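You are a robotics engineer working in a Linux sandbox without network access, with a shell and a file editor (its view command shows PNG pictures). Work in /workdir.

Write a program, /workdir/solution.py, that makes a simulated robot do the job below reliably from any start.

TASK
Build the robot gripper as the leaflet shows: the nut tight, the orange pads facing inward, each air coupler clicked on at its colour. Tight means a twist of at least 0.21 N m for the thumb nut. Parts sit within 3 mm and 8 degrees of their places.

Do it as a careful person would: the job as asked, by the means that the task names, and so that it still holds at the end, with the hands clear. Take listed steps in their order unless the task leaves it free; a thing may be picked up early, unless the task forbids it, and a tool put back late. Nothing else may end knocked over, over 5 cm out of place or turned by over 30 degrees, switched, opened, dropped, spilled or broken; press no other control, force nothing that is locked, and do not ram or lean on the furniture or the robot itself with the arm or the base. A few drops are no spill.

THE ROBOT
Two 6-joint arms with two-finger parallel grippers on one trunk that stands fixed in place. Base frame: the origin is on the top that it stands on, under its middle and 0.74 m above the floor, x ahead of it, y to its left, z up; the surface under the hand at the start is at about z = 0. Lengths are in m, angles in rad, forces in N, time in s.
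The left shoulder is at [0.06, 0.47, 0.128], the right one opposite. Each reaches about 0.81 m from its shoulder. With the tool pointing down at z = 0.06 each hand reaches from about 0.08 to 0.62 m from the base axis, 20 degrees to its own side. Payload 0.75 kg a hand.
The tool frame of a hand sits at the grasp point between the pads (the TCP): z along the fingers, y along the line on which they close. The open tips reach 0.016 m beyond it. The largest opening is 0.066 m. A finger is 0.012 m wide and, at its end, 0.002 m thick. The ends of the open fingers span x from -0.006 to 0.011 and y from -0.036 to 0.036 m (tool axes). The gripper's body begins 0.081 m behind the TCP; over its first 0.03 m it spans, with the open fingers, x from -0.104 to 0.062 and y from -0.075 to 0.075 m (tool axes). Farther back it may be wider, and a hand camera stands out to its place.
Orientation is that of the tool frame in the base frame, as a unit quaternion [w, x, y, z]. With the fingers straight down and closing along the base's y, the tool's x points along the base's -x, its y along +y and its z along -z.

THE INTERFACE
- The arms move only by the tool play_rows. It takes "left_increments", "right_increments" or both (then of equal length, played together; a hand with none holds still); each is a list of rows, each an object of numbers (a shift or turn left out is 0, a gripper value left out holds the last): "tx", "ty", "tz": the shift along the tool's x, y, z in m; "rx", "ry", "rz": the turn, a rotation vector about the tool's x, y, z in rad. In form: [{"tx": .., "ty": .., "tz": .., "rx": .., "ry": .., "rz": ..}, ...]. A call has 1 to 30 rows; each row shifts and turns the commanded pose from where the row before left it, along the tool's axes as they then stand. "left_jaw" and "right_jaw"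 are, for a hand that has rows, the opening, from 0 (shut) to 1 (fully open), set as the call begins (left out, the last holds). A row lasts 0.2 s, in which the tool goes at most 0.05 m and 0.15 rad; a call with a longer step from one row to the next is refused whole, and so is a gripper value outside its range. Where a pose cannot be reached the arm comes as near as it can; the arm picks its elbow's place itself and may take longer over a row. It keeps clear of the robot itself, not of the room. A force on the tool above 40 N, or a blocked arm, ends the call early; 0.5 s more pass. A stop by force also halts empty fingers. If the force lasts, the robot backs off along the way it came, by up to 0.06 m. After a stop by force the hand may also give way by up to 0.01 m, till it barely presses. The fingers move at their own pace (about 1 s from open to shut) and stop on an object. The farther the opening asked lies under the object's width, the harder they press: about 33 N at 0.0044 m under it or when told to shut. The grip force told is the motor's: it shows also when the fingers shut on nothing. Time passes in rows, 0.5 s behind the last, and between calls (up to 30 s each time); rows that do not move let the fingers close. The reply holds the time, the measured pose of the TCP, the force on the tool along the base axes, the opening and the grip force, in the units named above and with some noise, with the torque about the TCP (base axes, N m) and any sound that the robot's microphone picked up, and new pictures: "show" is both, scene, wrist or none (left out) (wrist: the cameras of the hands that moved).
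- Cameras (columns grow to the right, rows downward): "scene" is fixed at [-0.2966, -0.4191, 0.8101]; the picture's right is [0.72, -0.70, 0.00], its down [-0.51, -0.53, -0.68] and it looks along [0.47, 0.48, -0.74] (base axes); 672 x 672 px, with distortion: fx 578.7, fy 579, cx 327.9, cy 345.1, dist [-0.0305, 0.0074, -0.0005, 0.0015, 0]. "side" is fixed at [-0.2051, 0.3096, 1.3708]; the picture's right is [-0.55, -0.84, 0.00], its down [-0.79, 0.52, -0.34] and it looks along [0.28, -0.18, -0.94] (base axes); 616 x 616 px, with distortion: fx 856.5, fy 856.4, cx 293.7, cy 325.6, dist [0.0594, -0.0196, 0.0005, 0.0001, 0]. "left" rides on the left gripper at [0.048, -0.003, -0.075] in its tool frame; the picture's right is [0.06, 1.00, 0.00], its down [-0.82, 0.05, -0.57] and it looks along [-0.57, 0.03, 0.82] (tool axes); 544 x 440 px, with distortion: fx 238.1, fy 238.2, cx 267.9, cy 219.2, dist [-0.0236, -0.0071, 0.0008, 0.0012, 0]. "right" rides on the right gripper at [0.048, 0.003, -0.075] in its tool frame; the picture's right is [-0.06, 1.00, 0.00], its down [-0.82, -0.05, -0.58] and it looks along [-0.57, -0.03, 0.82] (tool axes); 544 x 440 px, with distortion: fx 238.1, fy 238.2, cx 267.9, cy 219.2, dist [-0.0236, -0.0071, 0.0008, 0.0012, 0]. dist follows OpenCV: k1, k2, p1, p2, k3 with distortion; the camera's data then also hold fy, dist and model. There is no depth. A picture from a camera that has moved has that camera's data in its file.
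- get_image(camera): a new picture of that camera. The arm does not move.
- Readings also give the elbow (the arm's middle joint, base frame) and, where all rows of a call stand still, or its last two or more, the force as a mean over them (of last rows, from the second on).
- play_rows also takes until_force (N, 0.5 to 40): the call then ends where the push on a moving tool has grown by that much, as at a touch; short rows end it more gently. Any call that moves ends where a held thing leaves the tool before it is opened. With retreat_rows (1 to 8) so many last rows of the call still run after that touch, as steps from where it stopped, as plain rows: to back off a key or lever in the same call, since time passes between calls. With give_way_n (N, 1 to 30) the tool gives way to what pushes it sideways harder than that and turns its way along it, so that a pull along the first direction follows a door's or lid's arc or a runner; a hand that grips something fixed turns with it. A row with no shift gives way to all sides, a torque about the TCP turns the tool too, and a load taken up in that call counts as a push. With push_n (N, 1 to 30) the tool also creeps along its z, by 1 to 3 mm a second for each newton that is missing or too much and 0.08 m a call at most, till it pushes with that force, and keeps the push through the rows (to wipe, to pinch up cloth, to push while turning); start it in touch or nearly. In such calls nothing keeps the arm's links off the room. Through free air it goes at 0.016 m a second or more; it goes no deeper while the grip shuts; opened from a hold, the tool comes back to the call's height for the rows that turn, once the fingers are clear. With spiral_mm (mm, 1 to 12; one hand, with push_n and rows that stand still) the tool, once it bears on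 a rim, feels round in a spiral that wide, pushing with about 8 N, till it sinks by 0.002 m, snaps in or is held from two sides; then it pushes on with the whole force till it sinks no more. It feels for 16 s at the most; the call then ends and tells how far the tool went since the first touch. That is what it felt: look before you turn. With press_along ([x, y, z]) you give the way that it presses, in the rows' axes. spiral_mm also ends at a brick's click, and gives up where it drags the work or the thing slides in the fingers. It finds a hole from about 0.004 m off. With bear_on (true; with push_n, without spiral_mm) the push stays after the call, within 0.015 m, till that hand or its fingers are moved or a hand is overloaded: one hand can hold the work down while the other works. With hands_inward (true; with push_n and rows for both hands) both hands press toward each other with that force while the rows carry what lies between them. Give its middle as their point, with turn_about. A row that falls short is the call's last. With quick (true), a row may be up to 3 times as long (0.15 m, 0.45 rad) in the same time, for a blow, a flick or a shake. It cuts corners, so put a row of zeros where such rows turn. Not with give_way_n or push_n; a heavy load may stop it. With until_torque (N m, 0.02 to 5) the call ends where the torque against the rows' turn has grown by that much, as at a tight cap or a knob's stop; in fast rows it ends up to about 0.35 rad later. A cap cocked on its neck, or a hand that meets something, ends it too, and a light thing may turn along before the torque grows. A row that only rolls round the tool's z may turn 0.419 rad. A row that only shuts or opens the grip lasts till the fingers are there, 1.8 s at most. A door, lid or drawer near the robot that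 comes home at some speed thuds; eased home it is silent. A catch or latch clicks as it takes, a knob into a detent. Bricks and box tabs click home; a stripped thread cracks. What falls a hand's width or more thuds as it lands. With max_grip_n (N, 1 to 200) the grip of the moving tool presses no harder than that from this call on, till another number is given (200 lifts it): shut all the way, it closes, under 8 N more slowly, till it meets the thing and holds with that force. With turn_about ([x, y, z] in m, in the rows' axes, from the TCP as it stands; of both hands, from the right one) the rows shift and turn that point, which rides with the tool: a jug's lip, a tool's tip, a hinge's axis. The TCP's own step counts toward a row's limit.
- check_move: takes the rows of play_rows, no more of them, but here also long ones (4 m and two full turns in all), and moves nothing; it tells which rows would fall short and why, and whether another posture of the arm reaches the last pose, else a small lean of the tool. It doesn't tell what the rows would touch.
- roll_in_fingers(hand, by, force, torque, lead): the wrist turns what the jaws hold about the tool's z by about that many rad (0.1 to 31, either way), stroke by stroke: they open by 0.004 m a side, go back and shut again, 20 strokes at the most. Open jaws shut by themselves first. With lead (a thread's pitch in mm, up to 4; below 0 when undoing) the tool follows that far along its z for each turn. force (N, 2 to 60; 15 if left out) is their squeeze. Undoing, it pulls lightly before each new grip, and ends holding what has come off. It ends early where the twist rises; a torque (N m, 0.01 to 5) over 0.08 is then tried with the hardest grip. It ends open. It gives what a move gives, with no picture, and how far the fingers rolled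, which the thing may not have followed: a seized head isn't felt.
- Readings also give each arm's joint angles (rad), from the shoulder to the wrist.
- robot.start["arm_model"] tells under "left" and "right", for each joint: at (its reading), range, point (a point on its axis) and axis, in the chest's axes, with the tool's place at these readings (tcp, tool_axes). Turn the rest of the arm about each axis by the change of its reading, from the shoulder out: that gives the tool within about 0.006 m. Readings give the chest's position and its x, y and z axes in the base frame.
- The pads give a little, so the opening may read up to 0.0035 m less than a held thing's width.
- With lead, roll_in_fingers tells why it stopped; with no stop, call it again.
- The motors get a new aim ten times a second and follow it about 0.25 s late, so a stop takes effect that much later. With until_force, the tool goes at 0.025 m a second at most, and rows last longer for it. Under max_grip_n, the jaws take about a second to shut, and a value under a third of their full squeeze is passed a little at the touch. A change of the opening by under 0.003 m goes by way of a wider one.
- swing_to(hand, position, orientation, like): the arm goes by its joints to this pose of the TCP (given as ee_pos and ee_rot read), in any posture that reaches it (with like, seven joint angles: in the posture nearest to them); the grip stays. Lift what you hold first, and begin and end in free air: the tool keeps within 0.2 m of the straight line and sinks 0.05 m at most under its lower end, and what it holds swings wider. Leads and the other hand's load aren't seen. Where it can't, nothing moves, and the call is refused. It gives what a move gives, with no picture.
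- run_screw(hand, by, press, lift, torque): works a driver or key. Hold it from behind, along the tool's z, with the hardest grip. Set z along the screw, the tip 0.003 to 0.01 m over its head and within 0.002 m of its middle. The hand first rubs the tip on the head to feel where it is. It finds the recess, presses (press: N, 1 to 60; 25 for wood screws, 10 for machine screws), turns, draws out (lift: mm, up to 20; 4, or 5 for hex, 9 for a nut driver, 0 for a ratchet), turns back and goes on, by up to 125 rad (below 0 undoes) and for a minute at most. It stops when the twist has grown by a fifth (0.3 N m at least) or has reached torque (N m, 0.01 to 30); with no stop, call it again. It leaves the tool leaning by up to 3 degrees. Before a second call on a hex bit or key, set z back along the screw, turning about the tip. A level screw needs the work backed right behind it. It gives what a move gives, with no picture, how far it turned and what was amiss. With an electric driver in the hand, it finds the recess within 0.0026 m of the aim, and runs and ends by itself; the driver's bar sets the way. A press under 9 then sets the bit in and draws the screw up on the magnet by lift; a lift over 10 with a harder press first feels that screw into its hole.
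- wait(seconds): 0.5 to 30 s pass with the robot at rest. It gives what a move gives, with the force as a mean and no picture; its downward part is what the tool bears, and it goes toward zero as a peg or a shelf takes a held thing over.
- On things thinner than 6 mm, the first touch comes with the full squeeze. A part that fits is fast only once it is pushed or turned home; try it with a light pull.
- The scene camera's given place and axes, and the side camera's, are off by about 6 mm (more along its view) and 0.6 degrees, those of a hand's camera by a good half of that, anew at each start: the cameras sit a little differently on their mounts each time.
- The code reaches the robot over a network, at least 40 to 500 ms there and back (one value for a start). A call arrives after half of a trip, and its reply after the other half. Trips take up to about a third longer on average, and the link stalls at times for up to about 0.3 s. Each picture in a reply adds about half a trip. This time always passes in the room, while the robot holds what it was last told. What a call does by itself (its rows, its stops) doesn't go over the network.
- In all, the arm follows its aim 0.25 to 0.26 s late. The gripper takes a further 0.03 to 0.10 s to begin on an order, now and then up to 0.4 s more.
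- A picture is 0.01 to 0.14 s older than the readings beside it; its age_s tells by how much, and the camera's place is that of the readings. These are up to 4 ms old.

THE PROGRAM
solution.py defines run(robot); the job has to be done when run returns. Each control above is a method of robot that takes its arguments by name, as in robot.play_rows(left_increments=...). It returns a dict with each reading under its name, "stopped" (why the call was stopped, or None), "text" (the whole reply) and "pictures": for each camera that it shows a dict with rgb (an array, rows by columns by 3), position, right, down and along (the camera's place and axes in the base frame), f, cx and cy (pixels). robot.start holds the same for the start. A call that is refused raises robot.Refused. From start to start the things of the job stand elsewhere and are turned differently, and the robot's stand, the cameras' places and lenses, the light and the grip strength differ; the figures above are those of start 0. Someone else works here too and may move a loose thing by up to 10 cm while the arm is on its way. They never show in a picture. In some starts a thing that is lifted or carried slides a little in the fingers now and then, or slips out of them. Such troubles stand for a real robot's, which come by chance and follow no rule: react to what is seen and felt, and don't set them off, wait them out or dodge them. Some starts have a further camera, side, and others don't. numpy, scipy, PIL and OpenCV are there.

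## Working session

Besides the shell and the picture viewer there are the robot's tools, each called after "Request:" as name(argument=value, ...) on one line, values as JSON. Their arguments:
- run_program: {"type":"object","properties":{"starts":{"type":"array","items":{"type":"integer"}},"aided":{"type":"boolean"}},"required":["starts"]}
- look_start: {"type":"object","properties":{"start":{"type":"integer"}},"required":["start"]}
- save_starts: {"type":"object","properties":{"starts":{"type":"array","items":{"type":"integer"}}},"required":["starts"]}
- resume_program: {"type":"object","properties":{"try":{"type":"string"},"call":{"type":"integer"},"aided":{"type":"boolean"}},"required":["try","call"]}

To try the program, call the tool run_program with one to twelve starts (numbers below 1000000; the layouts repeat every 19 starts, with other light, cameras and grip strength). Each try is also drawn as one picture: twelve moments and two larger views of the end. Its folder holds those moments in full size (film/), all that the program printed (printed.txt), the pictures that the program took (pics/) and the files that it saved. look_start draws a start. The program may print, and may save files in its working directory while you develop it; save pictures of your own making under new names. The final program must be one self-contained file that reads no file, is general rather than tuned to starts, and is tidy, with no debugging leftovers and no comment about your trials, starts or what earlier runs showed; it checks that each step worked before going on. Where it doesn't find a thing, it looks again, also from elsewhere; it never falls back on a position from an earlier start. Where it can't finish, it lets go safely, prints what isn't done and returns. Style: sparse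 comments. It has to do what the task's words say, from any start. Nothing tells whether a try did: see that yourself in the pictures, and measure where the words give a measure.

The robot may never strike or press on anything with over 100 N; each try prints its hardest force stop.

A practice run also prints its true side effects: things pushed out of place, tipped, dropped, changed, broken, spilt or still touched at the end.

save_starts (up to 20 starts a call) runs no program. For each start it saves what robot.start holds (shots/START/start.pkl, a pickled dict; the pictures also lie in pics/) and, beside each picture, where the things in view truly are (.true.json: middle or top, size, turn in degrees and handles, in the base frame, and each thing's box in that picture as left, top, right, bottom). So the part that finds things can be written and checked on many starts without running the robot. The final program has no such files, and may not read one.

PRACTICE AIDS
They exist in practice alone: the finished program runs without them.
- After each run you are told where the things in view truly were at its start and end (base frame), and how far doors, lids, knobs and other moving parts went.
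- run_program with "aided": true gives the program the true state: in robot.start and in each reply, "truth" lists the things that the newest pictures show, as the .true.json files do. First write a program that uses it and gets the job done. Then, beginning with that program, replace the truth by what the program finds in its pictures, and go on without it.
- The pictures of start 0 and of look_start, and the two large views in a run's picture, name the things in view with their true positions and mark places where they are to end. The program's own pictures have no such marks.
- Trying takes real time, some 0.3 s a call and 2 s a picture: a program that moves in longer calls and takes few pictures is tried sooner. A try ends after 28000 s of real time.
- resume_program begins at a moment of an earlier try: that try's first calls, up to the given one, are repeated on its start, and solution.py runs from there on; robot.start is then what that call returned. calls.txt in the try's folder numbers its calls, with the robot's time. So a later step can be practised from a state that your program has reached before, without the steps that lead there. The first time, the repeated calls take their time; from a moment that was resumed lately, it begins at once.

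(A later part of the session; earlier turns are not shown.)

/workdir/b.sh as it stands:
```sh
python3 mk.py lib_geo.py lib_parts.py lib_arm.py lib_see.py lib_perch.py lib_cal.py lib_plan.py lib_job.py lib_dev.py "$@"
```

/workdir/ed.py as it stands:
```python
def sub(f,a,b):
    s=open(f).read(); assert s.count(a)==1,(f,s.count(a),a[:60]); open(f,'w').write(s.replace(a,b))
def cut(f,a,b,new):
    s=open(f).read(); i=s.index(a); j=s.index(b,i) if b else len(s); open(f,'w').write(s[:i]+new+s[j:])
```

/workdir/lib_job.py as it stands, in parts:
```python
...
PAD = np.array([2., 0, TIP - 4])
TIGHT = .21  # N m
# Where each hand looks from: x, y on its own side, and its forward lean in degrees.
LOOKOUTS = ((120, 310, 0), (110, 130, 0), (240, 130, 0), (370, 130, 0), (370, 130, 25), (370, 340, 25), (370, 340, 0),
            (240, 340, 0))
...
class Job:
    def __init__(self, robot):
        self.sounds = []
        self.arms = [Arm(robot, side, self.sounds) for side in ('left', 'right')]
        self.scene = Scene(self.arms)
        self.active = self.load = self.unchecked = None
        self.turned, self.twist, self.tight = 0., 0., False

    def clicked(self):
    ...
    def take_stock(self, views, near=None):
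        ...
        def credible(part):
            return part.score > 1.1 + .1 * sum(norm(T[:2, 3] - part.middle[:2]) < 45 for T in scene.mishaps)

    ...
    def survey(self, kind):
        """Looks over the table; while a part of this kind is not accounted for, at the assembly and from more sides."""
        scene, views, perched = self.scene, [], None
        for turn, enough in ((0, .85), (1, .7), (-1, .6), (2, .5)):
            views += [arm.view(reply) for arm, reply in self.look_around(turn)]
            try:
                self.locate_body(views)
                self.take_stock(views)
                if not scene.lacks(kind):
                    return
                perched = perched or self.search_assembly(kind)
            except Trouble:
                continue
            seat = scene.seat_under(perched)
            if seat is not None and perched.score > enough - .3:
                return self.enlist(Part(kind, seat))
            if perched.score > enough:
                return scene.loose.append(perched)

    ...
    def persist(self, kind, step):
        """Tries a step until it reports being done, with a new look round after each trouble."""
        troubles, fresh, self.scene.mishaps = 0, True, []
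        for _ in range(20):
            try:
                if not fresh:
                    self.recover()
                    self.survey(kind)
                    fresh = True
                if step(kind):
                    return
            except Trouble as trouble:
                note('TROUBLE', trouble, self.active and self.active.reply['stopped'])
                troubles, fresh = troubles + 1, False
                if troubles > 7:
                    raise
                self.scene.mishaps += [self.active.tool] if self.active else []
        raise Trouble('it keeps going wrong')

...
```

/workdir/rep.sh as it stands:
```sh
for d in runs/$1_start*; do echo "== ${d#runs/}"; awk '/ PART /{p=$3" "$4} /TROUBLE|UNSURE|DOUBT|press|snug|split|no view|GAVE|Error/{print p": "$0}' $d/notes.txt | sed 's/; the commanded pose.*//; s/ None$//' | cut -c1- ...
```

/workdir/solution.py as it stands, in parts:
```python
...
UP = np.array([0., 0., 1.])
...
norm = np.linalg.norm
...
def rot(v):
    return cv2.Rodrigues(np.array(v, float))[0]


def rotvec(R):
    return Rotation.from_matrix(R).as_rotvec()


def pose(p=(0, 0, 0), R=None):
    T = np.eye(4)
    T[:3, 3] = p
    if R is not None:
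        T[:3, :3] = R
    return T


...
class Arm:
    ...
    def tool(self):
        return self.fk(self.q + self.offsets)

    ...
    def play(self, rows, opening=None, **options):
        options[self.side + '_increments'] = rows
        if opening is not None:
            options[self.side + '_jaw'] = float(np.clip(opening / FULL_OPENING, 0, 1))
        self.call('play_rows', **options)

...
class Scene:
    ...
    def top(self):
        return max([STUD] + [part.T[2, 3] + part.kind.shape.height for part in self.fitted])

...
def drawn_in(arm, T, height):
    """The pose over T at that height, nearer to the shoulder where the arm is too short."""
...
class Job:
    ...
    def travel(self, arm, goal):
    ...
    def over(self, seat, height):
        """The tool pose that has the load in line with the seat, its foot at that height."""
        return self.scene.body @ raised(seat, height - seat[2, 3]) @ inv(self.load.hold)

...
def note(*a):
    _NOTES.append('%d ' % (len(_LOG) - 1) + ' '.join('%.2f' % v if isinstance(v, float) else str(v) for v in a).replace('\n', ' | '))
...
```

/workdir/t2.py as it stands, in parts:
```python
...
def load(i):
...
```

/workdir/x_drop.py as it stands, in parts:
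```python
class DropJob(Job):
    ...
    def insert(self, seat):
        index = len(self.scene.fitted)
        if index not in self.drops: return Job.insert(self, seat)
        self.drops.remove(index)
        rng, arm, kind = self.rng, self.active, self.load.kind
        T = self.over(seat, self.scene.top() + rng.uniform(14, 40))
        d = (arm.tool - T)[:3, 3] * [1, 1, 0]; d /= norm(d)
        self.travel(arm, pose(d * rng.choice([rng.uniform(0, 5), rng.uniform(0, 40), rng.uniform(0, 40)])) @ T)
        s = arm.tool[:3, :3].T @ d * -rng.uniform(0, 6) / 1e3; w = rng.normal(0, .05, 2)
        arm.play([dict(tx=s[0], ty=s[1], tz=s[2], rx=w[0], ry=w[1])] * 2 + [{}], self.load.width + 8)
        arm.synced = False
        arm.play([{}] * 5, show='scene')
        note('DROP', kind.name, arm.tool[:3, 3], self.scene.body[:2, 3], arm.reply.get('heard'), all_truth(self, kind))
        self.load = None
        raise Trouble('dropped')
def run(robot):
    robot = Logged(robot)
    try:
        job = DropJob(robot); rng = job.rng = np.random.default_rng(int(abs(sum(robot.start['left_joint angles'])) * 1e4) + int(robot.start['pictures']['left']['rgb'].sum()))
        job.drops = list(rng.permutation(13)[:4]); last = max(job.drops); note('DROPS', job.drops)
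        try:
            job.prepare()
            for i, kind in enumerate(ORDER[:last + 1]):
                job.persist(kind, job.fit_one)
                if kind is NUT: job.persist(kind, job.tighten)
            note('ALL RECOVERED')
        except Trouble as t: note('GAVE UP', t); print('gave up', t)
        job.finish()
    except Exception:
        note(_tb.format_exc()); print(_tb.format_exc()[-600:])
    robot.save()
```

```bash
cd /workdir; python3 - <<'E'
from ed import *
sub('lib_job.py',"part.score > 1.1 + .1 * sum(","part.score > self.least + .1 * sum(")
sub('lib_job.py',"""        for turn, enough in ((0, .85), (1, .7), (-1, .6), (2, .5)):
""","""        for turn, self.least, enough in ((0, CREDIBLE, .85), (1, 1.05, .7), (-1, 1., .6), (2, .92, .5)):
""")
sub('lib_job.py',"TIGHT = .21  # N m\n","TIGHT = .21  # N m\nCREDIBLE = 1.1  # the score from which a sighting counts at first\n")
sub('lib_job.py',"        self.turned, self.twist, self.tight = 0., 0., False\n","        self.turned, self.twist, self.tight, self.least = 0., 0., False, CREDIBLE\n")
sub('lib_job.py',"        troubles, fresh, self.scene.mishaps = 0, True, []\n","        troubles, fresh, self.scene.mishaps, self.least = 0, True, [], CREDIBLE\n")
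E
for d in runs/01[345]_*; do awk -v d=${d#runs/} '/ PART /{p=$4; if($3=="piston")p=$3} /TROUBLE/{s=s" "p":"substr($0,index($0,"TROUBLE")+8,14)} END{if(s)print d,s}' $d/notes.txt | cut -c1-330; done; for d in runs/017_*; do echo -n "${d#runs/017_start}:$(wc -l < $d/calls.txt) "; done
```

```text
013_start1  :preparing the  piston:it slipped out
013_start12  slide:it is no longe slide:it is no longe slide:it is no longe slide:it is no longe slide:it is no longe slide:it is no longe slide:it is no longe
013_start15  ring:it does not go slide:it does not go slide:it is no longe slide:this hand cann
013_start18  slide:it slipped out slide:it slipped out cover:the arm was st
013_start4  piston:it slipped out slide:it does not go
013_start5  sensor:it is no longe sensor:it is no longe sensor:it is no longe sensor:it is no longe sensor:it is no longe sensor:it is no longe sensor:it is no longe
013_start7  ring:the arm was st
013_start8  :preparing the  finger:it is no longe
013_start9  slide:it is no longe
014_start19  piston:it slipped out ring:play_rows was  ring:the arm was st slide:the arm was st
014_start20  :play_rows was 
014_start22  :the arm was st :it is no longe :it slipped out nut:the nut is not nut:the nut is not nut:the nut is not nut:the nut is not nut:the nut is not nut:the nut is not nut:the nut is not
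014_start25  :it is not in s :play_rows was 
014_start26  :it is no longe :the arm was st :the arm was st slide:the arm was st air:play_rows was  air:it is not in s air:it is not in s air:it is not in s air:it is not in s air:it is not in s air:it is not in s air:it is not in s
014_start28  :the grasp miss :the grasp miss :play_rows was  :it is not in s :it is not in s piston:it slipped out slide:the arm was st finger:it slipped out
014_start29  :it is no longe nut:it is no longe nut:it is no longe nut:it is no longe nut:it is no longe nut:the body is no nut:it is no longe nut:it is no longe
014_start30  :preparing the  :it is not in s :it slipped out ring:it slipped out
015_start32  cover:it is no longe
015_start33  :preparing the 
015_start34  slide:it is no longe finger:it slipped out finger:the arm was st air:it slipped out
015_start35  air:it is not in s
015_start37  piston:the arm was st slide:out of reach N slide:it slipped out slide:the grasp miss
015_start39  piston:it is no longe slide:it slipped out slide:the arm was st finger:it slipped out finger:no hand can ge finger:no hand can ge finger:no hand can ge finger:no hand can ge finger:no hand can ge finger:no hand can ge finger:no hand can ge
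015_start40  nut:the arm was st
43:541 44:1186 45:631 46:532 47:572 48:936 49:593 50:718 51:545 52:597 53:874 54:544 
```

```bash
cd /workdir; python3 - <<'E'
s=open('x_drop.py').read()
a=s.index("        T = self.over(seat"); b=s.index("        arm.synced = False")
s=s[:a]+"""        T = self.over(seat, self.scene.top() + 14)
        here = arm.tool; d = (here - T)[:3, 3] * [1, 1, 0]; u = rng.uniform(.1, 1); far = norm(d); d /= far
        R = T[:3, :3] @ rot(u * rotvec(T[:3, :3].T @ here[:3, :3]))
        S = pose(T[:3, 3] + d * far * u + UP * rng.uniform(-25, 15) * (far * u > 110), R)
        try: self.travel(arm, drawn_in(arm, S, 0))
        except Trouble as t: note('drop travel', t)
        s = arm.tool[:3, :3].T @ d * -rng.uniform(2, 18) / 1e3; w = rng.normal(0, .06, 2).clip(-.1, .1)
        arm.play([dict(tx=s[0], ty=s[1], tz=s[2], rx=w[0], ry=w[1])] * 3 + [{}], self.load.width + 8)
"""+s[b:]
s=s.replace("job.drops = list(rng.permutation(13)[:4])","job.drops = list(rng.choice(13, 6, replace=False, p=np.array([3,2,1,1,1,2,2,1,1,1,1,1,1])/18))")
open('x_drop2.py','w').write(s)
E
sh b.sh x_drop2.py; python3 -c "exec(open('solution.py').read())"
```

```text
(no output)
```

Request:
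run_program(starts=[1,2,4,6,7,9], aided=true)

```text
start 1: the program ran to its end; ended at 2038 s after 1076 calls; force stops 0; side effects: none; picture: runs/020_start1/film.png
truly, at the start (base frame, m): gripper body middle [0.294, 0.003, 0.038], turned -89.0 degrees; piston middle [0.505, 0.33, 0.014], turned -111.0 degrees; bronze ring middle [0.176, 0.06, 0.007], turned 107.0 degrees; jaw slide middle [0.339, 0.101, 0.013], turned 163.0 degrees; gripper finger middle [0.319, -0.093, 0.026], turned -121.0 degrees; jaw slide middle [0.38, 0.307, 0.013], turned 21.0 degrees; gripper finger middle [0.408, -0.293, 0.026], turned 120.0 degrees; jaw slide middle [0.193, 0.324, 0.013], turned 60.0 degrees; gripper finger middle [0.191, -0.263, 0.026], turned 87.0 degrees; round cover middle [0.292, 0.195, 0.005], turned 148.0 degrees; jaw sensor middle [0.264, -0.171, 0.021], turned -35.0 degrees; thumb nut middle [0.282, 0.379, 0.009], turned -138.0 degrees; blue air coupler middle [0.395, -0.181, 0.014], turned 149.0 degrees; red air coupler middle [0.291, -0.357, 0.014], turned 160.0 degrees; gripper leaflet middle [0.565, 0.039, 0.133], turned -93.0 degrees
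truly, at the end (base frame, m): gripper body middle [0.293, 0.004, 0.038], turned -89.0 degrees; piston middle [0.293, 0.005, 0.036], turned -147.0 degrees; bronze ring middle [0.293, 0.005, 0.043], turned -74.0 degrees; jaw slide middle [0.274, 0.036, 0.051], turned 121.0 degrees; gripper finger middle [0.319, -0.093, 0.026], turned -121.0 degrees; jaw slide middle [0.329, 0.005, 0.051], turned 1.0 degrees; gripper finger middle [0.408, -0.293, 0.026], turned 120.0 degrees; jaw slide middle [0.275, -0.028, 0.051], turned -119.0 degrees; gripper finger middle [0.191, -0.263, 0.026], turned 87.0 degrees; round cover middle [0.293, 0.004, 0.055], turned -168.0 degrees; jaw sensor middle [0.264, -0.171, 0.021], turned -35.0 degrees; thumb nut middle [0.45, -0.055, 0.014], turned -68.0 degrees; blue air coupler middle [0.395, -0.181, 0.014], turned 149.0 degrees; red air coupler middle [0.291, -0.357, 0.014], turned 160.0 degrees; parts bin middle [0.635, -0.47, 0.063], turned -90.0 degrees
gave up the nut is not between the fingers
real s 3673

start 2: the program ran to its end; ended at 1530 s after 971 calls; force stops 0; side effects: none; picture: runs/020_start2/film.png
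truly, at the start (base frame, m): gripper body middle [0.14, 0.052, 0.038], turned 19.0 degrees; piston middle [0.111, -0.088, 0.014], turned -66.0 degrees; bronze ring middle [0.324, 0.096, 0.007], turned 105.0 degrees; jaw slide middle [0.262, -0.106, 0.013], turned -31.0 degrees; gripper finger middle [0.216, -0.229, 0.026], turned -20.0 degrees; jaw slide middle [0.372, 0.039, 0.013], turned 111.0 degrees; gripper finger middle [0.249, -0.179, 0.026], turned -136.0 degrees; jaw slide middle [0.291, 0.164, 0.013], turned -146.0 degrees; gripper finger middle [0.363, -0.013, 0.026], turned -45.0 degrees; round cover middle [0.389, 0.408, 0.005], turned 34.0 degrees; jaw sensor middle [0.378, -0.246, 0.021], turned -5.0 degrees; thumb nut middle [0.51, 0.284, 0.009], turned -49.0 degrees; blue air coupler middle [0.203, -0.168, 0.014], turned 73.0 degrees; red air coupler middle [0.308, -0.295, 0.014], turned -103.0 degrees; gripper leaflet middle [0.528, -0.007, 0.133], turned -90.0 degrees
truly, at the end (base frame, m): gripper body middle [0.085, 0.107, 0.038], turned 17.0 degrees; piston middle [0.085, 0.108, 0.036], turned -51.0 degrees; bronze ring middle [0.086, 0.107, 0.043], turned 13.0 degrees; jaw slide middle [0.061, 0.081, 0.051], turned -133.0 degrees; gripper finger middle [0.073, 0.146, 0.076], turned 107.0 degrees; jaw slide middle [0.074, 0.141, 0.051], turned 107.0 degrees; gripper finger middle [0.058, 0.078, 0.076], turned -133.0 degrees; jaw slide middle [0.121, 0.1, 0.051], turned -13.0 degrees; gripper finger middle [0.125, 0.099, 0.076], turned -13.0 degrees; round cover middle [0.086, 0.107, 0.055], turned 61.0 degrees; jaw sensor middle [0.099, 0.062, 0.051], turned 100.0 degrees; thumb nut middle [0.085, 0.107, 0.068], turned 143.0 degrees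; blue air coupler middle [0.039, 0.118, 0.064], turned -36.0 degrees; red air coupler middle [0.117, 0.142, 0.064], turned -55.0 degrees; parts bin middle [0.585, -0.52, 0.063], turned -90.0 degrees; carton of clamps middle [0.54, 0.68, 0.055], turned -90.0 degrees
real s 2677

start 4: the program ran to its end; ended at 2448 s after 1326 calls; force stops 0; side effects: none; picture: runs/020_start4/film.png
truly, at the start (base frame, m): gripper body middle [0.16, 0.063, 0.038], turned -72.0 degrees; piston middle [0.308, 0.213, 0.014], turned 109.0 degrees; bronze ring middle [0.071, -0.129, 0.007], turned 23.0 degrees; jaw slide middle [0.306, 0.037, 0.013], turned -159.0 degrees; gripper finger middle [0.301, -0.033, 0.026], turned 99.0 degrees; jaw slide middle [0.311, 0.087, 0.013], turned -16.0 degrees; gripper finger middle [0.344, -0.028, 0.026], turned 175.0 degrees; jaw slide middle [0.216, 0.248, 0.013], turned -161.0 degrees; gripper finger middle [0.269, -0.118, 0.026], turned 90.0 degrees; round cover middle [0.275, 0.381, 0.005], turned -57.0 degrees; jaw sensor middle [0.335, -0.116, 0.021], turned 134.0 degrees; thumb nut middle [0.218, 0.189, 0.009], turned -82.0 degrees; blue air coupler middle [0.263, -0.195, 0.014], turned -1.0 degrees; red air coupler middle [0.167, -0.228, 0.014], turned 130.0 degrees; gripper leaflet middle [0.479, -0.048, 0.133], turned -91.0 degrees
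truly, at the end (base frame, m): gripper body middle [0.16, 0.062, 0.038], turned -72.0 degrees; piston middle [0.16, 0.062, 0.036], turned -34.0 degrees; bronze ring middle [0.161, 0.062, 0.043], turned 93.0 degrees; jaw slide middle [0.133, 0.086, 0.051], turned 138.0 degrees; gripper finger middle [0.152, 0.021, 0.076], turned -102.0 degrees; jaw slide middle [0.195, 0.073, 0.051], turned 18.0 degrees; gripper finger middle [0.199, 0.075, 0.076], turned 18.0 degrees; jaw slide middle [0.153, 0.027, 0.051], turned -102.0 degrees; gripper finger middle [0.129, 0.089, 0.076], turned 138.0 degrees; round cover middle [0.16, 0.062, 0.055], turned 174.0 degrees; jaw sensor middle [0.335, -0.116, 0.021], turned 134.0 degrees; thumb nut middle [0.16, 0.062, 0.068], turned 5.0 degrees; blue air coupler middle [0.17, 0.108, 0.064], turned -28.0 degrees; red air coupler middle [0.195, 0.031, 0.064], turned 117.0 degrees; parts bin middle [0.585, -0.47, 0.063], turned -90.0 degrees
real s 5003

start 6: the program ran to its end; ended at 1435 s after 772 calls; force stops 0; side effects: none; picture: runs/020_start6/film.png
truly, at the start (base frame, m): gripper body middle [0.311, 0.03, 0.038], turned 97.0 degrees; piston middle [0.173, 0.151, 0.014], turned 171.0 degrees; bronze ring middle [0.132, 0.065, 0.007], turned -153.0 degrees; jaw slide middle [0.438, 0.367, 0.013], turned 104.0 degrees; gripper finger middle [0.253, -0.274, 0.026], turned -178.0 degrees; jaw slide middle [0.417, 0.059, 0.013], turned -178.0 degrees; gripper finger middle [0.341, -0.098, 0.026], turned -10.0 degrees; jaw slide middle [0.199, -0.089, 0.013], turned 125.0 degrees; gripper finger middle [0.114, -0.257, 0.026], turned 55.0 degrees; round cover middle [0.313, 0.238, 0.005], turned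 6.0 degrees; jaw sensor middle [0.399, -0.186, 0.021], turned 133.0 degrees; thumb nut middle [0.378, 0.318, 0.009], turned -105.0 degrees; blue air coupler middle [0.194, -0.263, 0.014], turned 93.0 degrees; red air coupler middle [0.309, -0.254, 0.014], turned -135.0 degrees; gripper leaflet middle [0.595, -0.01, 0.133], turned -81.0 degrees
truly, at the end (base frame, m): gripper body middle [0.312, 0.028, 0.038], turned 95.0 degrees; piston middle [0.312, 0.028, 0.036], turned 57.0 degrees; bronze ring middle [0.312, 0.028, 0.043], turned 27.0 degrees; jaw slide middle [0.328, 0.061, 0.051], turned 65.0 degrees; gripper finger middle [0.271, 0.025, 0.076], turned -175.0 degrees; jaw slide middle [0.333, -0.001, 0.051], turned -55.0 degrees; gripper finger middle [0.33, 0.066, 0.076], turned 65.0 degrees; jaw slide middle [0.276, 0.025, 0.051], turned -175.0 degrees; gripper finger middle [0.336, -0.005, 0.076], turned -54.0 degrees; round cover middle [0.313, 0.028, 0.055], turned -32.0 degrees; jaw sensor middle [0.399, -0.186, 0.021], turned 133.0 degrees; thumb nut middle [0.312, 0.028, 0.068], turned -57.0 degrees; blue air coupler middle [0.194, -0.263, 0.014], turned 93.0 degrees; red air coupler middle [0.309, -0.254, 0.014], turned -135.0 degrees; parts bin middle [0.635, -0.47, 0.063], turned -90.0 degrees
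real s 2193

start 7: the program ran to its end; ended at 2731 s after 1284 calls; force stops 0; side effects: none; picture: runs/020_start7/film.png
truly, at the start (base frame, m): gripper body middle [0.246, -0.042, 0.038], turned -106.0 degrees; piston middle [0.172, 0.083, 0.014], turned 32.0 degrees; bronze ring middle [0.282, 0.198, 0.007], turned -87.0 degrees; jaw slide middle [0.079, -0.055, 0.013], turned -171.0 degrees; gripper finger middle [0.251, -0.329, 0.026], turned -165.0 degrees; jaw slide middle [0.101, 0.351, 0.013], turned 6.0 degrees; gripper finger middle [0.253, -0.175, 0.026], turned -126.0 degrees; jaw slide middle [0.046, 0.187, 0.013], turned -135.0 degrees; gripper finger middle [0.341, -0.322, 0.026], turned -99.0 degrees; round cover middle [0.329, 0.39, 0.005], turned 51.0 degrees; jaw sensor middle [0.144, -0.107, 0.021], turned -82.0 degrees; thumb nut middle [0.255, 0.105, 0.009], turned 81.0 degrees; blue air coupler middle [0.198, -0.174, 0.014], turned 137.0 degrees; red air coupler middle [0.364, -0.243, 0.014], turned 129.0 degrees; gripper leaflet middle [0.456, 0.019, 0.133], turned -88.0 degrees; parts bin middle [0.535, -0.47, 0.063], turned -90.0 degrees
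truly, at the end (base frame, m): gripper body middle [0.246, -0.042, 0.038], turned -106.0 degrees; piston middle [0.246, -0.042, 0.036], turned 143.0 degrees; bronze ring middle [0.277, 0.105, 0.016], turned -111.0 degrees; jaw slide middle [0.079, -0.055, 0.013], turned -171.0 degrees; gripper finger middle [0.251, -0.329, 0.026], turned -165.0 degrees; jaw slide middle [0.101, 0.351, 0.013], turned 6.0 degrees; gripper finger middle [0.253, -0.175, 0.026], turned -126.0 degrees; jaw slide middle [0.046, 0.187, 0.013], turned -135.0 degrees; gripper finger middle [0.341, -0.322, 0.026], turned -99.0 degrees; round cover middle [0.329, 0.39, 0.005], turned 51.0 degrees; jaw sensor middle [0.144, -0.107, 0.021], turned -82.0 degrees; thumb nut middle [0.255, 0.105, 0.009], turned 80.0 degrees; blue air coupler middle [0.198, -0.174, 0.014], turned 137.0 degrees; red air coupler middle [0.364, -0.243, 0.014], turned 129.0 degrees; parts bin middle [0.535, -0.47, 0.063], turned -90.0 degrees; carton of clamps middle [0.49, 0.73, 0.055], turned -90.0 degrees
gave up it is not in sight
real s 5547

start 9: the program ran to its end; ended at 2301 s after 1219 calls; force stops 0; side effects: none; picture: runs/020_start9/film.png
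truly, at the start (base frame, m): gripper body middle [0.292, 0.075, 0.038], turned -179.0 degrees; piston middle [0.053, 0.175, 0.014], turned -25.0 degrees; bronze ring middle [0.314, 0.379, 0.007], turned -130.0 degrees; jaw slide middle [0.532, 0.369, 0.013], turned 134.0 degrees; gripper finger middle [0.171, 0.111, 0.026], turned -83.0 degrees; jaw slide middle [0.221, 0.217, 0.013], turned -133.0 degrees; gripper finger middle [0.282, -0.233, 0.026], turned -101.0 degrees; jaw slide middle [0.29, 0.438, 0.013], turned -29.0 degrees; gripper finger middle [0.211, -0.089, 0.026], turned 166.0 degrees; round cover middle [0.302, 0.199, 0.005], turned 98.0 degrees; jaw sensor middle [0.125, -0.281, 0.021], turned -101.0 degrees; thumb nut middle [0.46, 0.422, 0.009], turned 145.0 degrees; blue air coupler middle [0.189, 0.035, 0.014], turned 58.0 degrees; red air coupler middle [0.277, -0.287, 0.014], turned 161.0 degrees; gripper leaflet middle [0.554, 0.035, 0.133], turned -98.0 degrees
truly, at the end (base frame, m): gripper body middle [0.292, 0.075, 0.038], turned -180.0 degrees; piston middle [0.292, 0.076, 0.036], turned 174.0 degrees; bronze ring middle [0.292, 0.076, 0.043], turned -159.0 degrees; jaw slide middle [0.323, 0.094, 0.051], turned 30.0 degrees; gripper finger middle [0.257, 0.096, 0.076], turned 151.0 degrees; jaw slide middle [0.261, 0.093, 0.051], turned 151.0 degrees; gripper finger middle [0.293, 0.033, 0.076], turned -90.0 degrees; jaw slide middle [0.293, 0.038, 0.051], turned -90.0 degrees; gripper finger middle [0.327, 0.096, 0.076], turned 30.0 degrees; round cover middle [0.292, 0.076, 0.055], turned 88.0 degrees; jaw sensor middle [0.125, -0.281, 0.021], turned -101.0 degrees; thumb nut middle [0.292, 0.075, 0.068], turned -154.0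 degrees; blue air coupler middle [0.27, 0.034, 0.058], turned 153.0 degrees; red air coupler middle [0.251, 0.051, 0.064], turned 7.0 degrees; parts bin middle [0.585, -0.42, 0.063], turned -90.0 degrees
gave up no hand can get at it
real s 3905
```

```bash
cd /workdir; for d in runs/020_*; do echo "== $d"; awk '/ DROP |TROUBLE|DOUBT|PERCHED|GAVE|ALL REC/{print}' $d/notes.txt | sed 's/; the commanded pose.*//; s/ None$//; s/\[[^]]*\] \[[^]]*\] \(None\|a thud\)/>/' | cut -c1-125 | awk '{k=$2$3$4$5$6$7} c[k]++<4'; done
```

```text
== runs/020_start1
75 DROP piston > piston(418,191,14 y-64 t0)
75 TROUBLE dropped
125 TROUBLE the arm did not get there stopped (left hand): the held thing left the tool
237 DOUBT -0.96 4.10 False
262 DROP jaw slide > slide(313,74,13 y152 t0) slide(330,4,51 y1 t0) slide(193,324,13 y60 t0)
262 TROUBLE dropped
346 DROP jaw slide > slide(292,37,63 y132 t0) slide(330,4,51 y1 t0) slide(277,-29,51 y-119 t0)
346 TROUBLE dropped
386 TROUBLE it is no longer there
449 PERCHED jaw slide 0.73 [291.24  37.18  57.21] [-0.03 -0.01  1.  ] slide(292,37,63 y132 t0) slide(330,4,51 y1 t0) slide(27
520 DROP round cover > cover(295,139,5 y110 t0)
520 TROUBLE dropped
595 DROP thumb nut > nut(293,177,11 y-159 t38)
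639 TROUBLE it is no longer there
754 TROUBLE the nut is not between the fingers
799 TROUBLE the nut is not between the fingers
846 TROUBLE the nut is not between the fingers
892 TROUBLE the nut is not between the fingers
1074 GAVE UP the nut is not between the fingers
== runs/020_start2
63 TROUBLE preparing the sightings of the body do not agree
167 DOUBT 2.63 0.76 False
228 DOUBT 2.92 -0.63 False
261 DOUBT -1.49 3.31 False
281 DROP jaw slide > slide(159,-10,13 y-83 t0) slide(73,139,51 y110 t0) slide(122,99,51 y-10 t0)
281 TROUBLE dropped
352 DROP round cover > cover(186,188,5 y72 t180)
352 TROUBLE dropped
426 DROP thumb nut > nut(419,205,14 y153 t90)
426 TROUBLE dropped
737 DROP red air coupler > coupler(181,-4,14 y-62 t0)
737 TROUBLE dropped
806 DROP blue air coupler > coupler(107,-2,14 y133 t0)
881 DROP jaw sensor > sensor(222,-48,6 y14 t90)
968 ALL RECOVERED
== runs/020_start4
100 DROP bronze ring > ring(123,-18,7 y-46 t0)
100 TROUBLE dropped
226 TROUBLE it is no longer there
288 DOUBT -0.16 3.89 False
308 DROP round cover > cover(199,217,14 y-106 t21)
308 TROUBLE dropped
382 DROP thumb nut > nut(232,93,11 y89 t38)
382 TROUBLE dropped
444 PERCHED thumb nut 0.05 [233.9   88.61  18.93] [-0.81 -0.09 -0.59] nut(232,93,11 y89 t38)
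486 TROUBLE it slipped out of the fingers
651 DROP gripper finger > finger(301,-33,26 y99 t0) finger(344,-28,26 y175 t0) finger(178,-15,26 y-155 t0)
651 TROUBLE dropped
712 PERCHED gripper finger 0.34 [179.99 -12.05  27.14] [ 0.03 -0.16  0.99] finger(301,-33,26 y99 t0) finger(344,-28,26 y175 t
867 TROUBLE it is not in sight
972 DROP red air coupler > coupler(207,4,14 y-135 t180)
1021 TROUBLE it slipped out of the fingers stopped in row 1 (right hand): the held thing left the tool
1119 DROP blue air coupler > coupler(260,-232,14 y2 t180)
1236 TROUBLE it slipped out of the fingers
1324 ALL RECOVERED
== runs/020_start6
76 DROP piston > piston(225,152,14 y150 t0)
76 TROUBLE dropped
153 DROP bronze ring > ring(192,52,7 y-173 t0)
153 TROUBLE dropped
243 DOUBT 0.42 4.17 False
282 DOUBT 1.10 5.37 False
315 DOUBT 0.76 4.56 False
338 DROP round cover > cover(313,151,5 y42 t0)
338 TROUBLE dropped
413 DROP thumb nut > nut(355,224,9 y-63 t0)
413 TROUBLE dropped
609 DROP gripper finger > finger(271,25,76 y-175 t0) finger(341,-98,26 y-10 t0) finger(187,-144,26 y14 t0)
685 DROP gripper finger > finger(271,25,76 y-175 t0) finger(264,-73,11 y1 t82) finger(336,-5,76 y-54 t1)
770 ALL RECOVERED
== runs/020_start7
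90 DOUBT -0.33 7.75 False
110 DROP bronze ring > ring(277,105,16 y-111 t43)
110 TROUBLE dropped
172 PERCHED bronze ring -0.50 [284.04 -49.47  51.81] [-0.93 -0.3   0.21] ring(277,105,16 y-111 t43)
280 TROUBLE it is no longer there
342 PERCHED bronze ring -0.51 [319.22 -69.55  54.23] [-0.59 -0.56  0.58] ring(277,105,16 y-111 t43)
447 TROUBLE it is not in sight
509 PERCHED bronze ring -0.51 [284.33 -49.44  51.58] [-0.93 -0.33  0.16] ring(277,105,16 y-111 t43)
614 TROUBLE it is not in sight
676 PERCHED bronze ring -0.51 [283.95 -49.97  51.67] [-0.93 -0.32  0.19] ring(277,105,16 y-111 t43)
781 TROUBLE it is not in sight
843 PERCHED bronze ring -0.50 [284.24 -49.83  51.58] [-0.9  -0.39  0.19] ring(277,105,16 y-111 t43)
948 TROUBLE it is not in sight
1010 PERCHED bronze ring -0.50 [284.12 -50.31  51.74] [-0.93 -0.3   0.21] ring(277,105,16 y-111 t43)
1177 PERCHED bronze ring -0.51 [319.1  -62.65  55.39] [-0.53 -0.63  0.57] ring(277,105,16 y-111 t43)
1282 GAVE UP it is not in sight
== runs/020_start9
77 DROP piston > piston(93,158,14 y-37 t0)
77 TROUBLE dropped
118 TROUBLE it is no longer there
188 DOUBT 2.81 0.12 False
211 DROP bronze ring > ring(293,112,57 y-83 t0)
211 TROUBLE dropped
273 PERCHED bronze ring 1.35 [295.49 113.36  55.87] [-0.07 -0.02  1.  ] ring(293,112,57 y-83 t0)
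298 DOUBT 2.05 5.47 False
316 DROP jaw slide > slide(532,369,13 y134 t0) slide(221,217,13 y-133 t0) slide(284,415,13 y-17 t0)
316 TROUBLE dropped
404 DOUBT 1.63 5.98 False
473 DROP thumb nut > nut(279,180,9 y-62 t180)
473 TROUBLE dropped
726 DROP gripper finger > finger(257,96,76 y151 t0) finger(282,-233,26 y-101 t0) finger(261,-63,11 y-171 t82)
897 DROP blue air coupler > coupler(270,34,58 y153 t90)
933 TROUBLE no hand can get at it
1037 TROUBLE no hand can get at it
1073 TROUBLE no hand can get at it
1109 TROUBLE no hand can get at it
1217 GAVE UP no hand can get at it
```

```bash
cd /workdir; awk '$1>=595 && $1<=760 && !/SURVEY/' runs/020_start1/notes.txt | cut -c1-210; echo; awk '$1>=382 && $1<=540 && !/SURVEY|FITTED/' runs/020_start4/notes.txt | cut -c1-170 | grep -v ' body \| push'
```

```text
595 DROP thumb nut [287.56 129.42  97.67] [294.2    1.82] None nut(293,177,11 y-159 t38)
595 TROUBLE dropped None
631 BODY 0.76 [ 294.81    0.18   -1.71 -179.08]
631 STOCK 16 6 sensor(262,-171)2.08 blue(393,-182)1.86 red(288,-357)1.79 finger(406,-297)1.71 finger(187,-263)1.64 finger(318,-93)1.52 nut(296,176,t180)1.23
631 PART thumb nut left 18.58 -143.98 [[  0.87   0.5    0.  ] |  [221.33 119.89  14.49]] 1120.50
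635 STOCK 1 7 nut(296,172)1.64
635 PART thumb nut left 0.10 0.00 False 1175.70
638 STOCK 1 6 nut(294,175)1.31
639   seen 1.31 [-1.66  2.96  0.11] 0.29 [-0.59 -0.03  0.02 -0.    0.    0.  ]
639 TROUBLE it is no longer there None
676 BODY 0.76 [ 293.37    3.66   -1.17 -179.11]
676 STOCK 16 6 sensor(263,-170)2.10 blue(392,-182)1.85 red(288,-357)1.76 finger(406,-296)1.72 finger(188,-264)1.63 finger(318,-93)1.52 nut(296,176,t180)1.24
676 PART thumb nut left 18.77 -144.02 [[  0.87   0.5    0.  ] |  [221.33 119.89  14.49]] 1208.80
680 STOCK 1 6 nut(293,175)1.29
680 PART thumb nut left 0.10 0.00 False 1264.70
683 STOCK 1 6 nut(293,173,t180)1.39
683 PART thumb nut left 18.74 -144.00 [[  0.87   0.5    0.  ] |  [221.33 119.89  14.49]] 1268.80
686 STOCK 1 7 nut(294,174)1.47
686 PART thumb nut left 0.09 0.00 False 1281.20
689 STOCK 1 7 nut(296,172)1.66
690   seen 1.66 [ 2.08 -1.52  0.12] 0.37 [-0.47  0.06  0.12 -0.   -0.    0.  ]
693   grip 28.40 [ 0.62 -0.39  0.41]
693   held 0.28 px 0.00 [-5.5  2.3 -2.3] t40 28.40
694   held 0.30 px 0.81 [-6.6  2.7 -2.3] t40 28.40
697   held 0.31 px 0.57 [-4.1  0.1 -3. ] t40 28.40
697   body 0.83 [ 0.45 -0.75  0.35]
698   held 0.20 px 1.80 [-3.8 -0.3 -2.1] t43 28.30
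698   slid? 0.43 [  0.09  -0.72  -1.09  -0.02 -13.48   0.  ]
698   body 0.85 [ 0.16  0.1  -0.31]
699   held 0.40 px 0.43 [-2.5  0.3 -2.1] t33 28.30
699   body 0.89 [ 0.09 -0.6   0.08]
703  hover [-0.1  0.1 18.6 -0.1 -0.3  0.2] [0.8, -4.2, -1.2]
704  dip 1.94 [-0.8  0.  17.4 -0.6 -0.3  0.2] [-1.4, 6.8, 9.3]
705   held 0.42 px 0.50 [-2.5  0.8 -2.1] t37 28.30
705   slid? 0.61 [  0.33   0.32  -4.93  -0.03 -11.68  -0.05]
705   body 0.88 [-0.18  0.46  0.11]
706   held 0.61 px 0.42 [-2.5  0.1  3.4] t29 28.30
706   body 0.91 [ 0.    0.05 -0.18]
718  hover [ 0.3  1.5 22.9  0.4 -0.6  0.4] [-1.1, 0.5, 4.9]
719  dip 6.28 [-0.4  1.  21.8 -0.1 -0.2  0.3] [-2.0, 5.0, 12.4]
721    felt chest axes: [[1.0, 0.0, 0.0001], [0.0, 1.0, 0.0], [-0.0001, 0.0, 1.0]] None
721  spiral 5.13 [-1.4  3.2 20.6  2.8  1.3  0.1] [5.1, -11.2, 6.4]
723   held 0.57 px 1.48 [-2.5  0.   3.4] t32 27.50
723   slid? 0.61 [-0.41  0.32 -1.05 -0.01 -3.06 -0.05]
723   body 0.90 [-1.47  2.54  0.28]
724   held 0.56 px 1.74 [-2.5  0.1  3.4] t31 27.50
724   slid? 0.59 [-0.15  0.4  -1.58 -0.   -2.9  -0.05]
724   body 0.89 [-0.16 -0.04  0.18]
736  hover [-0.8  1.3 22.6  0.3  0.4  0.2] [-0.6, 1.0, 6.5]
737  dip 5.98 [-3.   1.6 21.5 -0.3  0.9  0.3] [-1.8, 4.8, 12.1]
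739    felt stopped in row 3 (left hand): it sank and bears again, or is held from two sides; the commanded pose is now the measured one stopped in row 3 (left hand): it sank and bears again, or is held from tw
739  spiral -6.57 [0.4 0.3 8.9 1.  2.1 0.8] [0.3, -0.9, 0.3]
744   body 0.87 [-0.05 -0.81  0.21]
744  DONE 0.12 [ 0.02  0.3  -2.41]  B[ 293.    5. -179.]
747   body 0.81 [ 0.49 -0.3   0.05]
749   body 0.83 [-0.16  0.53  0.  ]
754 TROUBLE the nut is not between the fingers None

382 DROP thumb nut [178.45  98.4  119.45] [163.15  61.94] None nut(232,93,11 y89 t38)
382 TROUBLE dropped None
418 BODY 0.87 [ 163.52   61.08   -1.57 -161.58]
418 STOCK 16 5 sensor(339,-113)1.99 blue(267,-193)1.77 red(173,-228)1.69 finger(272,-118)1.57 finger(304,-33)1.56 finger(349,-27)1.43
444 PERCHED thumb nut 0.05 [233.9   88.61  18.93] [-0.81 -0.09 -0.59] nut(232,93,11 y89 t38)
477 BODY 0.87 [ 161.12   62.13   -3.04 -161.07]
477 STOCK 31 5 sensor(340,-116)1.90 blue(269,-198)1.71 red(173,-228)1.67 finger(274,-118)1.56 finger(304,-33)1.56 finger(349,-27)1.43 nut(235,91)1.12
477 PART thumb nut left 2.00 0.00 False 844.30
480 STOCK 1 5 nut(235,89)1.17
481   seen 1.17 [-0.73 -1.82 -0.06] 0.60 [-1.06 -0.26 -0.09 -0.   -0.   -0.  ]
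484   grip 28.10 [-0.94 -0.19  0.45]
484   held 0.27 px 0.00 [ 2.   4.2 -1.7] t42 28.10
485   held 0.32 px 0.33 [ 1.   3.1 -1.5] t42 28.10
485 route slack -0.35
486 TROUBLE it slipped out of the fingers None
523 BODY 0.88 [ 163.3    60.78   -1.45 -161.57]
523 STOCK 16 6 sensor(339,-114)2.01 blue(267,-194)1.80 red(174,-230)1.72 finger(272,-118)1.59 finger(304,-34)1.58 nut(247,0)1.58 finger(349,-28)1.43
523 PART thumb nut left 0.09 0.00 False 913.30
527 STOCK 1 6 nut(247,0)1.78 finger(304,-34)1.58
528   seen 1.78 [-0.23  0.02  0.07] 0.60 [-0.37  0.56 -0.16 -0.   -0.   -0.  ]
535   grip 27.00 [ 0.65  0.31 -0.3 ]
535   held 0.60 px 0.00 [ 3.5 -1.8 -1.4] t0 27.00
536   held 0.73 px 0.06 [ 3.3 -2.3 -0.5] t0 27.00
539   held 0.84 px 0.25 [-3.6 -2.5  0.2] t0 27.00
540   held 0.85 px 0.18 [-2.9 -1.7  0.3] t1 27.00
```

```bash
cd /workdir; cat lib_perch.py; cat sv.py
```

```text
from lib_see import *


class Evidence:
    """What a view shows of a part's colours and of edges that the assembly doesn't account for."""

    def __init__(self, view, solids, shape):
        self.view, self.shape, self.tints = view, shape, np.unique(shape.tints)
        explained, alike = np.zeros((2,) + view.covered.shape, np.uint8)
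        placed = [(inv(view.T) @ T, solid, -.12) for T, solid in solids]
        for T, solid, _ in placed:
            for mask, P in ((explained, visible(view, T, solid, placed)[:, 0]),
                            (alike, solid.skin[np.isin(solid.tints, self.tints)])):
                for u, v in view.project(carry(T, P)).round().astype(int):
                    cv2.circle(mask, (u, v), 3, 1, -1)
        g = sum((cv2.Sobel(layer, -1, 1, 0) + 1j * cv2.Sobel(layer, -1, 0, 1)) ** 2 for layer in cv2.split(view.img))
        g *= (1 - .8 * explained) * (view.covered == 0) / (np.abs(g) + 64 ** 2)
        self.edges = np.dstack([g.real, g.imag]).astype(np.float32)
        layers = [colours(view)[tint] for tint in self.tints]
        layers = [np.minimum(1.4 * layer + .6 * sum(layers) - 1, 1 - .7 * alike) for layer in layers]
        self.colours = (np.dstack(layers + layers[:1]) * (view.covered == 0)[..., None]).astype(np.float32)

    def score(self, R, p, blur):
        """How well each of many poses agrees with it."""
        def pixels(P):
            return view.project(P.astype(np.float32) @ R.transpose(0, 2, 1) + p[:, None])

        view, shape, into = self.view, self.shape, inv(self.view.T)
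        R, p = (into[:3, :3] @ R).astype(np.float32), carry(into, p).astype(np.float32)
        eye = -np.einsum('nij,ni->nj', R, p) / norm(p, axis=1, keepdims=True)
        E = shape.corners[np.linspace(0, len(shape.corners) - 1, 90).astype(int)]
        uv = pixels(E[:, 0])
        along = np.exp(1j * np.angle((pixels(E[:, 0] + E[:, 1]) - uv) @ [1, 1j]))
        across = -(view.sample(uv, cv2.GaussianBlur(self.edges, (0, 0), blur)) @ [1, 1j] / along ** 2).real
        some = np.linspace(0, len(shape.skin) - 1, 90).astype(int)
        seen = view.sample(pixels(shape.skin[some]), cv2.GaussianBlur(self.colours, (0, 0), blur))
        seen = seen[:, np.arange(90), np.searchsorted(self.tints, shape.tints[some])]
        return ((1 + blur) * across * (eye @ shape.normals(E[:, 0]).T > -.6)
                + 4 * seen * np.maximum(eye @ shape.outward[some].T, 0)).mean(1)


def find_perched(views, kind, solids, seats):
    """Searches for a part that lies anyhow on the assembly, by varying the best of many random poses."""
    def cells(P):
        return tuple(np.moveaxis(np.clip((P - centre)[..., :2] / 2 + 100.5, 0, 199).astype(int), -1, 0))

    def sunk(R, p):
        P = kind.shape.skin[::len(kind.shape.skin) // 150] @ R.transpose(0, 2, 1) + p[:, None]
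        seated = np.any([norm(p[:, :2] - T[:2, 3], axis=1) < 3 for T in seats], 0) & (R[:, 2, 2] > .98)
        return np.where(seated, seats[0][2, 3] - p[:, 2], (heights[cells(P)] - P[..., 2]).max(1))

    random, centre, heights, n = np.random.default_rng(0), solids[0][0][:3, 3], np.zeros((200, 200)), 32000
    evidence = [Evidence(view, solids, kind.shape) for view in views]
    P = np.concatenate([carry(T, solid.skin) for T, solid in solids])
    np.maximum.at(heights, cells(P), P[:, 2])
    rests = random.choice([T[:3, :3] for T in kind.rests + kind.rests[:1] * len(kind.rests)], n // 2)
    R = np.r_[Rotation.from_rotvec(np.outer(random.uniform(-np.pi, np.pi, n // 2), UP)).as_matrix() @ rests,
              Rotation.from_quat(random.normal(size=(n // 2, 4))).as_matrix()]
    spots = 75 * np.sqrt(random.uniform(size=n)) * np.exp(2j * np.pi * random.uniform(size=n))
    p = centre + np.c_[spots.real, spots.imag, np.zeros(n)] - R @ kind.middle
    p[:, 2] += sunk(R, p)
    R, p = np.r_[R, [T[:3, :3] for T in seats]], np.r_[p, [T[:3, 3] for T in seats]]
    for blur, spread, count in np.geomspace((4, 5, 500), (1, .5, 4), 24):
        depth, middles = sunk(R, p), p + R @ kind.middle
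        score = np.mean([one.score(R, p, blur) for one in evidence], 0) - (norm((middles - centre)[:, :2], axis=1) > 75)
        score -= .01 * np.clip(depth - 2, 0, 15) + .02 * np.maximum(0, -depth - 3)
        order = np.argsort(-score)
        keys = np.c_[middles / 12, R[:, :, 2] * 1.2, R[:, :, 0] * 1.2 * (not kind.round)][order].round()
        best = order[np.sort(np.unique(keys, axis=0, return_index=True)[1])[:int(count)]]
        found = Part(kind, pose(p[best[0]], R[best[0]]), score[best[0]], perched=True)
        parents = np.repeat(best, 4000 // len(best))
        sizes = (spread * random.uniform(size=len(parents)) * (np.diff(parents, prepend=-1) == 0))[:, None]
        R = Rotation.from_rotvec(random.normal(size=(len(parents), 3)) * sizes * .06).as_matrix() @ R[parents]
        p = middles[parents] + random.normal(size=(len(parents), 3)) * sizes - R @ kind.middle
    return found
"""sv.py run [-f] [-n] idx...: pictures of these calls with the fits drawn"""
import sys,pickle
from dev import *
run=sys.argv[1]; full='-f' in sys.argv; nod='-n' in sys.argv
L=pickle.load(open(f'runs/{run}/log.pkl','rb')); SH=pickle.load(open(f'runs/{run}/shown.pkl','rb')); ims=[]; lab=[]
for a in sys.argv[2:]:
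    if a[0]=='-': continue
    i=int(a)
    while not L[i][2].get('pictures'): i-=1
    for cam,p in L[i][2]['pictures'].items():
        k=1 if full else 2
        im=cv2.resize(cv2.imdecode(p['rgb'],1)[...,::-1],None,fx=k,fy=k,interpolation=cv2.INTER_CUBIC); im=(255*(im/255.)**.7).astype(np.uint8)
        for n,(j,uv) in enumerate([s for s in SH if s[0]==i] if not nod else []): dots(im,uv,k,[(0,255,0),(255,0,255),(0,255,255),(255,255,0)][n%4],10)
        ims.append(im if full else im[130:500,330:740]); lab.append(str(i))
mont(ims,'v/a.png',3 if full else 4,1,lab)
```

```bash
cd /workdir; awk '$1>=897 && $1<=1040 && !/SURVEY|FITTED/' runs/020_start9/notes.txt | cut -c1-200; echo; awk '$1>=651 && $1<=910 && !/SURVEY|FITTED/' runs/020_start4/notes.txt | cut -c1-200 | grep -v ' body \| push'; awk '$1>=1010 && $1<=1022 || $1>=1155 && $1<=1237' runs/020_start4/notes.txt | grep -v 'SURVEY\| body ' | cut -c1-160; grep -n "PART round" runs/020_start2/notes.txt | cut -c1-60;  grep SURVEY runs/020_start9/notes.txt | awk '$1>897 && $1<934{printf "%s ",$1}'
```

```text
897 DROP blue air coupler [310.89  47.6  160.63] [294.1   76.43] None coupler(270,34,58 y153 t90)
897 TROUBLE dropped None
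933 BODY 0.82 [293.32  76.15  -0.07  90.48]
933 STOCK 16 1 sensor(127,-280)1.98 blue(403,648,t90)1.10
933 TROUBLE no hand can get at it None
969 BODY 0.84 [291.8   76.66   1.45  90.48]
969 STOCK 16 1 sensor(127,-280)1.88
1002 BODY 0.88 [292.02  75.25   0.57  90.7 ]
1002 STOCK 31 1 sensor(128,-279)1.97
1037 BODY 0.88 [292.02  75.25   0.57  90.7 ]
1037 STOCK 47 1 sensor(128,-279)1.95 blue(402,648,t90)1.05
1037 TROUBLE no hand can get at it None

651 DROP gripper finger [167.26   4.49 151.73] [163.53  61.51] None finger(301,-33,26 y99 t0) finger(344,-28,26 y175 t0) finger(178,-15,26 y-155 t0)
651 TROUBLE dropped None
687 BODY 0.88 [ 163.28   59.76   -1.   -161.76]
687 STOCK 16 4 sensor(339,-113)2.02 blue(267,-195)1.80 red(173,-228)1.72 finger(305,-32)1.58 finger(349,-28)1.44
712 PERCHED gripper finger 0.34 [179.99 -12.05  27.14] [ 0.03 -0.16  0.99] finger(301,-33,26 y99 t0) finger(344,-28,26 y175 t0) finger(178,-15,26 y-155 t0)
745 BODY 0.89 [ 161.91   60.42   -2.75 -161.27]
745 STOCK 31 4 sensor(340,-116)1.91 blue(269,-198)1.72 red(173,-228)1.70 finger(305,-32)1.58 finger(349,-28)1.44
780 BODY 0.89 [ 161.91   60.42   -2.75 -161.27]
780 STOCK 47 5 sensor(340,-116)1.88 red(173,-228)1.70 blue(268,-196)1.64 finger(349,-28)1.58 finger(306,-35)1.47
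815 BODY 0.89 [ 163.56   60.37   -1.23 -161.95]
815 STOCK 63 4 sensor(340,-116)1.88 red(174,-230)1.67 blue(268,-196)1.63 finger(349,-28)1.61 finger(306,-34)1.44
815 PART gripper finger right 1.00 0.00 False 1482.90
819 STOCK 1 5 finger(305,-34)1.79 finger(349,-29)1.64
820   seen 1.79 [-0.58  0.18 -0.11] 0.68 [-0.2   0.5  -0.34  0.    0.    0.  ]
829   grip 15.90 [-0.52  0.43  0.57]
829   held 0.66 px 0.00 [-4.2 -1.4 -0.9] t0 15.90
830   held 0.73 px 0.12 [-4.8 -1.2 -1.9] t1 15.90
833   held 0.60 px 0.58 [ 3.9  0.9 -0.9] t0 15.90
834   held 0.60 px 0.56 [ 3.4  0.3 -1. ] t1 15.90
835   held 0.65 px 0.54 [ 3.6  0.1 -0.3] t1 15.90
838  hover [-0.1 -0.  17.5 -0.1 -0.3 -0.4] [-0.5, -1.5, -1.6]
839  dip -5.55 [ 0.  -0.1  8.5 -0.1 -1.  -0.3] [0.2, -1.1, 1.0]
844  DONE 0.75 [ 0.47 -0.03  0.16] T(r 40.8 a 61 foot 50 yaw 60 tilt 0) B[ 160.   62. -162.]
844 PART gripper finger left 2.12 12.00 False 1535.90
848 STOCK 1 4 finger(348,-28)1.77
849   seen 1.77 [-0.67  0.66 -0.01] 0.81 [-0.07  0.19 -0.53 -0.   -0.   -0.  ]
852   grip 19.20 [0.41 0.18 0.35]
852   held 0.75 px 0.00 [-3.7  0.  -1.3] t0 19.20
853   held 0.86 px 0.52 [-3.8  0.7 -2. ] t1 19.20
855   held 0.87 px 0.44 [3.3 1.4 1.7] t1 19.20
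856   held 0.85 px 0.54 [4.  1.7 1. ] t0 19.20
857   held 0.88 px 0.79 [2.9 2.4 1.2] t1 19.20
861  hover [ 0.4 -0.8 17.2 -0.4 -0.2 -0.1] [-1.4, 1.3, -1.4]
862  dip -4.85 [-0.  -0.8  9.2  0.5 -0.1 -0.2] [-0.7, 0.0, 0.9]
867  DONE 0.92 [ 0.41 -0.16  0.97] T(r 41.1 a 180 foot 50 yaw 180 tilt 1) B[ 160.   62. -162.]
867 TROUBLE it is not in sight None
903 BODY 0.88 [ 162.9    60.1    -1.07 -161.8 ]
903 STOCK 16 3 sensor(339,-113)1.96 blue(267,-193)1.78 red(174,-230)1.68
1012 STOCK 1 3 red(210,2,t180)1.47
1013   seen 1.47 [-1.98 -0.83  0.01] 0.68 [ 0.12 -0.45  0.2   0.    0.   -0.  ]
1017   grip 14.40 [-0.43  1.26  0.07]
1017   held 0.67 px 0.00 [ 2.9 -2.4  1. ] t179 14.40
1018   held 0.67 px 0.40 [ 2.5 -2.7  1. ] t180 14.40
1021 TROUBLE it slipped out of the fingers stopped in row 1 (right hand): the held thing left the tool; the commanded pose is now the measured one
1155 BODY 0.88 [ 162.84   60.25   -1.02 -161.69]
1155 STOCK 16 1 sensor(339,-113)1.99
1188 BODY 0.88 [ 162.84   60.25   -1.02 -161.69]
1188 STOCK 31 1 sensor(340,-114)1.89
1223 BODY 0.88 [ 162.84   60.25   -1.02 -161.69]
1223 STOCK 47 1 sensor(340,-114)1.82 blue(267,-233,t180)1.11
1223 PART blue air coupler right 21.08 -143.98 [[  0.87   0.5    0.  ] |  [192.8  -81.98   8.03]] 2228.40
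1227 STOCK 1 1 blue(266,-231,t180)1.26
1228   seen 1.26 [-1.08  1.96  0.03] 0.64 [ 0.96 -0.63 -0.01  0.    0.    0.  ]
1231   grip 15.20 [-0.83  0.7   0.63]
1231   held 0.64 px 0.00 [-1.4  6.  -1.3] t180 15.20
1232   held 0.50 px 0.70 [-1.5  5.5 -1.5] t180 15.20
1234 swing split
1236 TROUBLE it slipped out of the fingers None
200:339 PART round cover left 1.06 0.00 False 528.30
226:388 PART round cover left 1.02 0.00 False 571.40
901 903 905 907 909 911 913 915 919 921 923 925 927 929 931 933 
```

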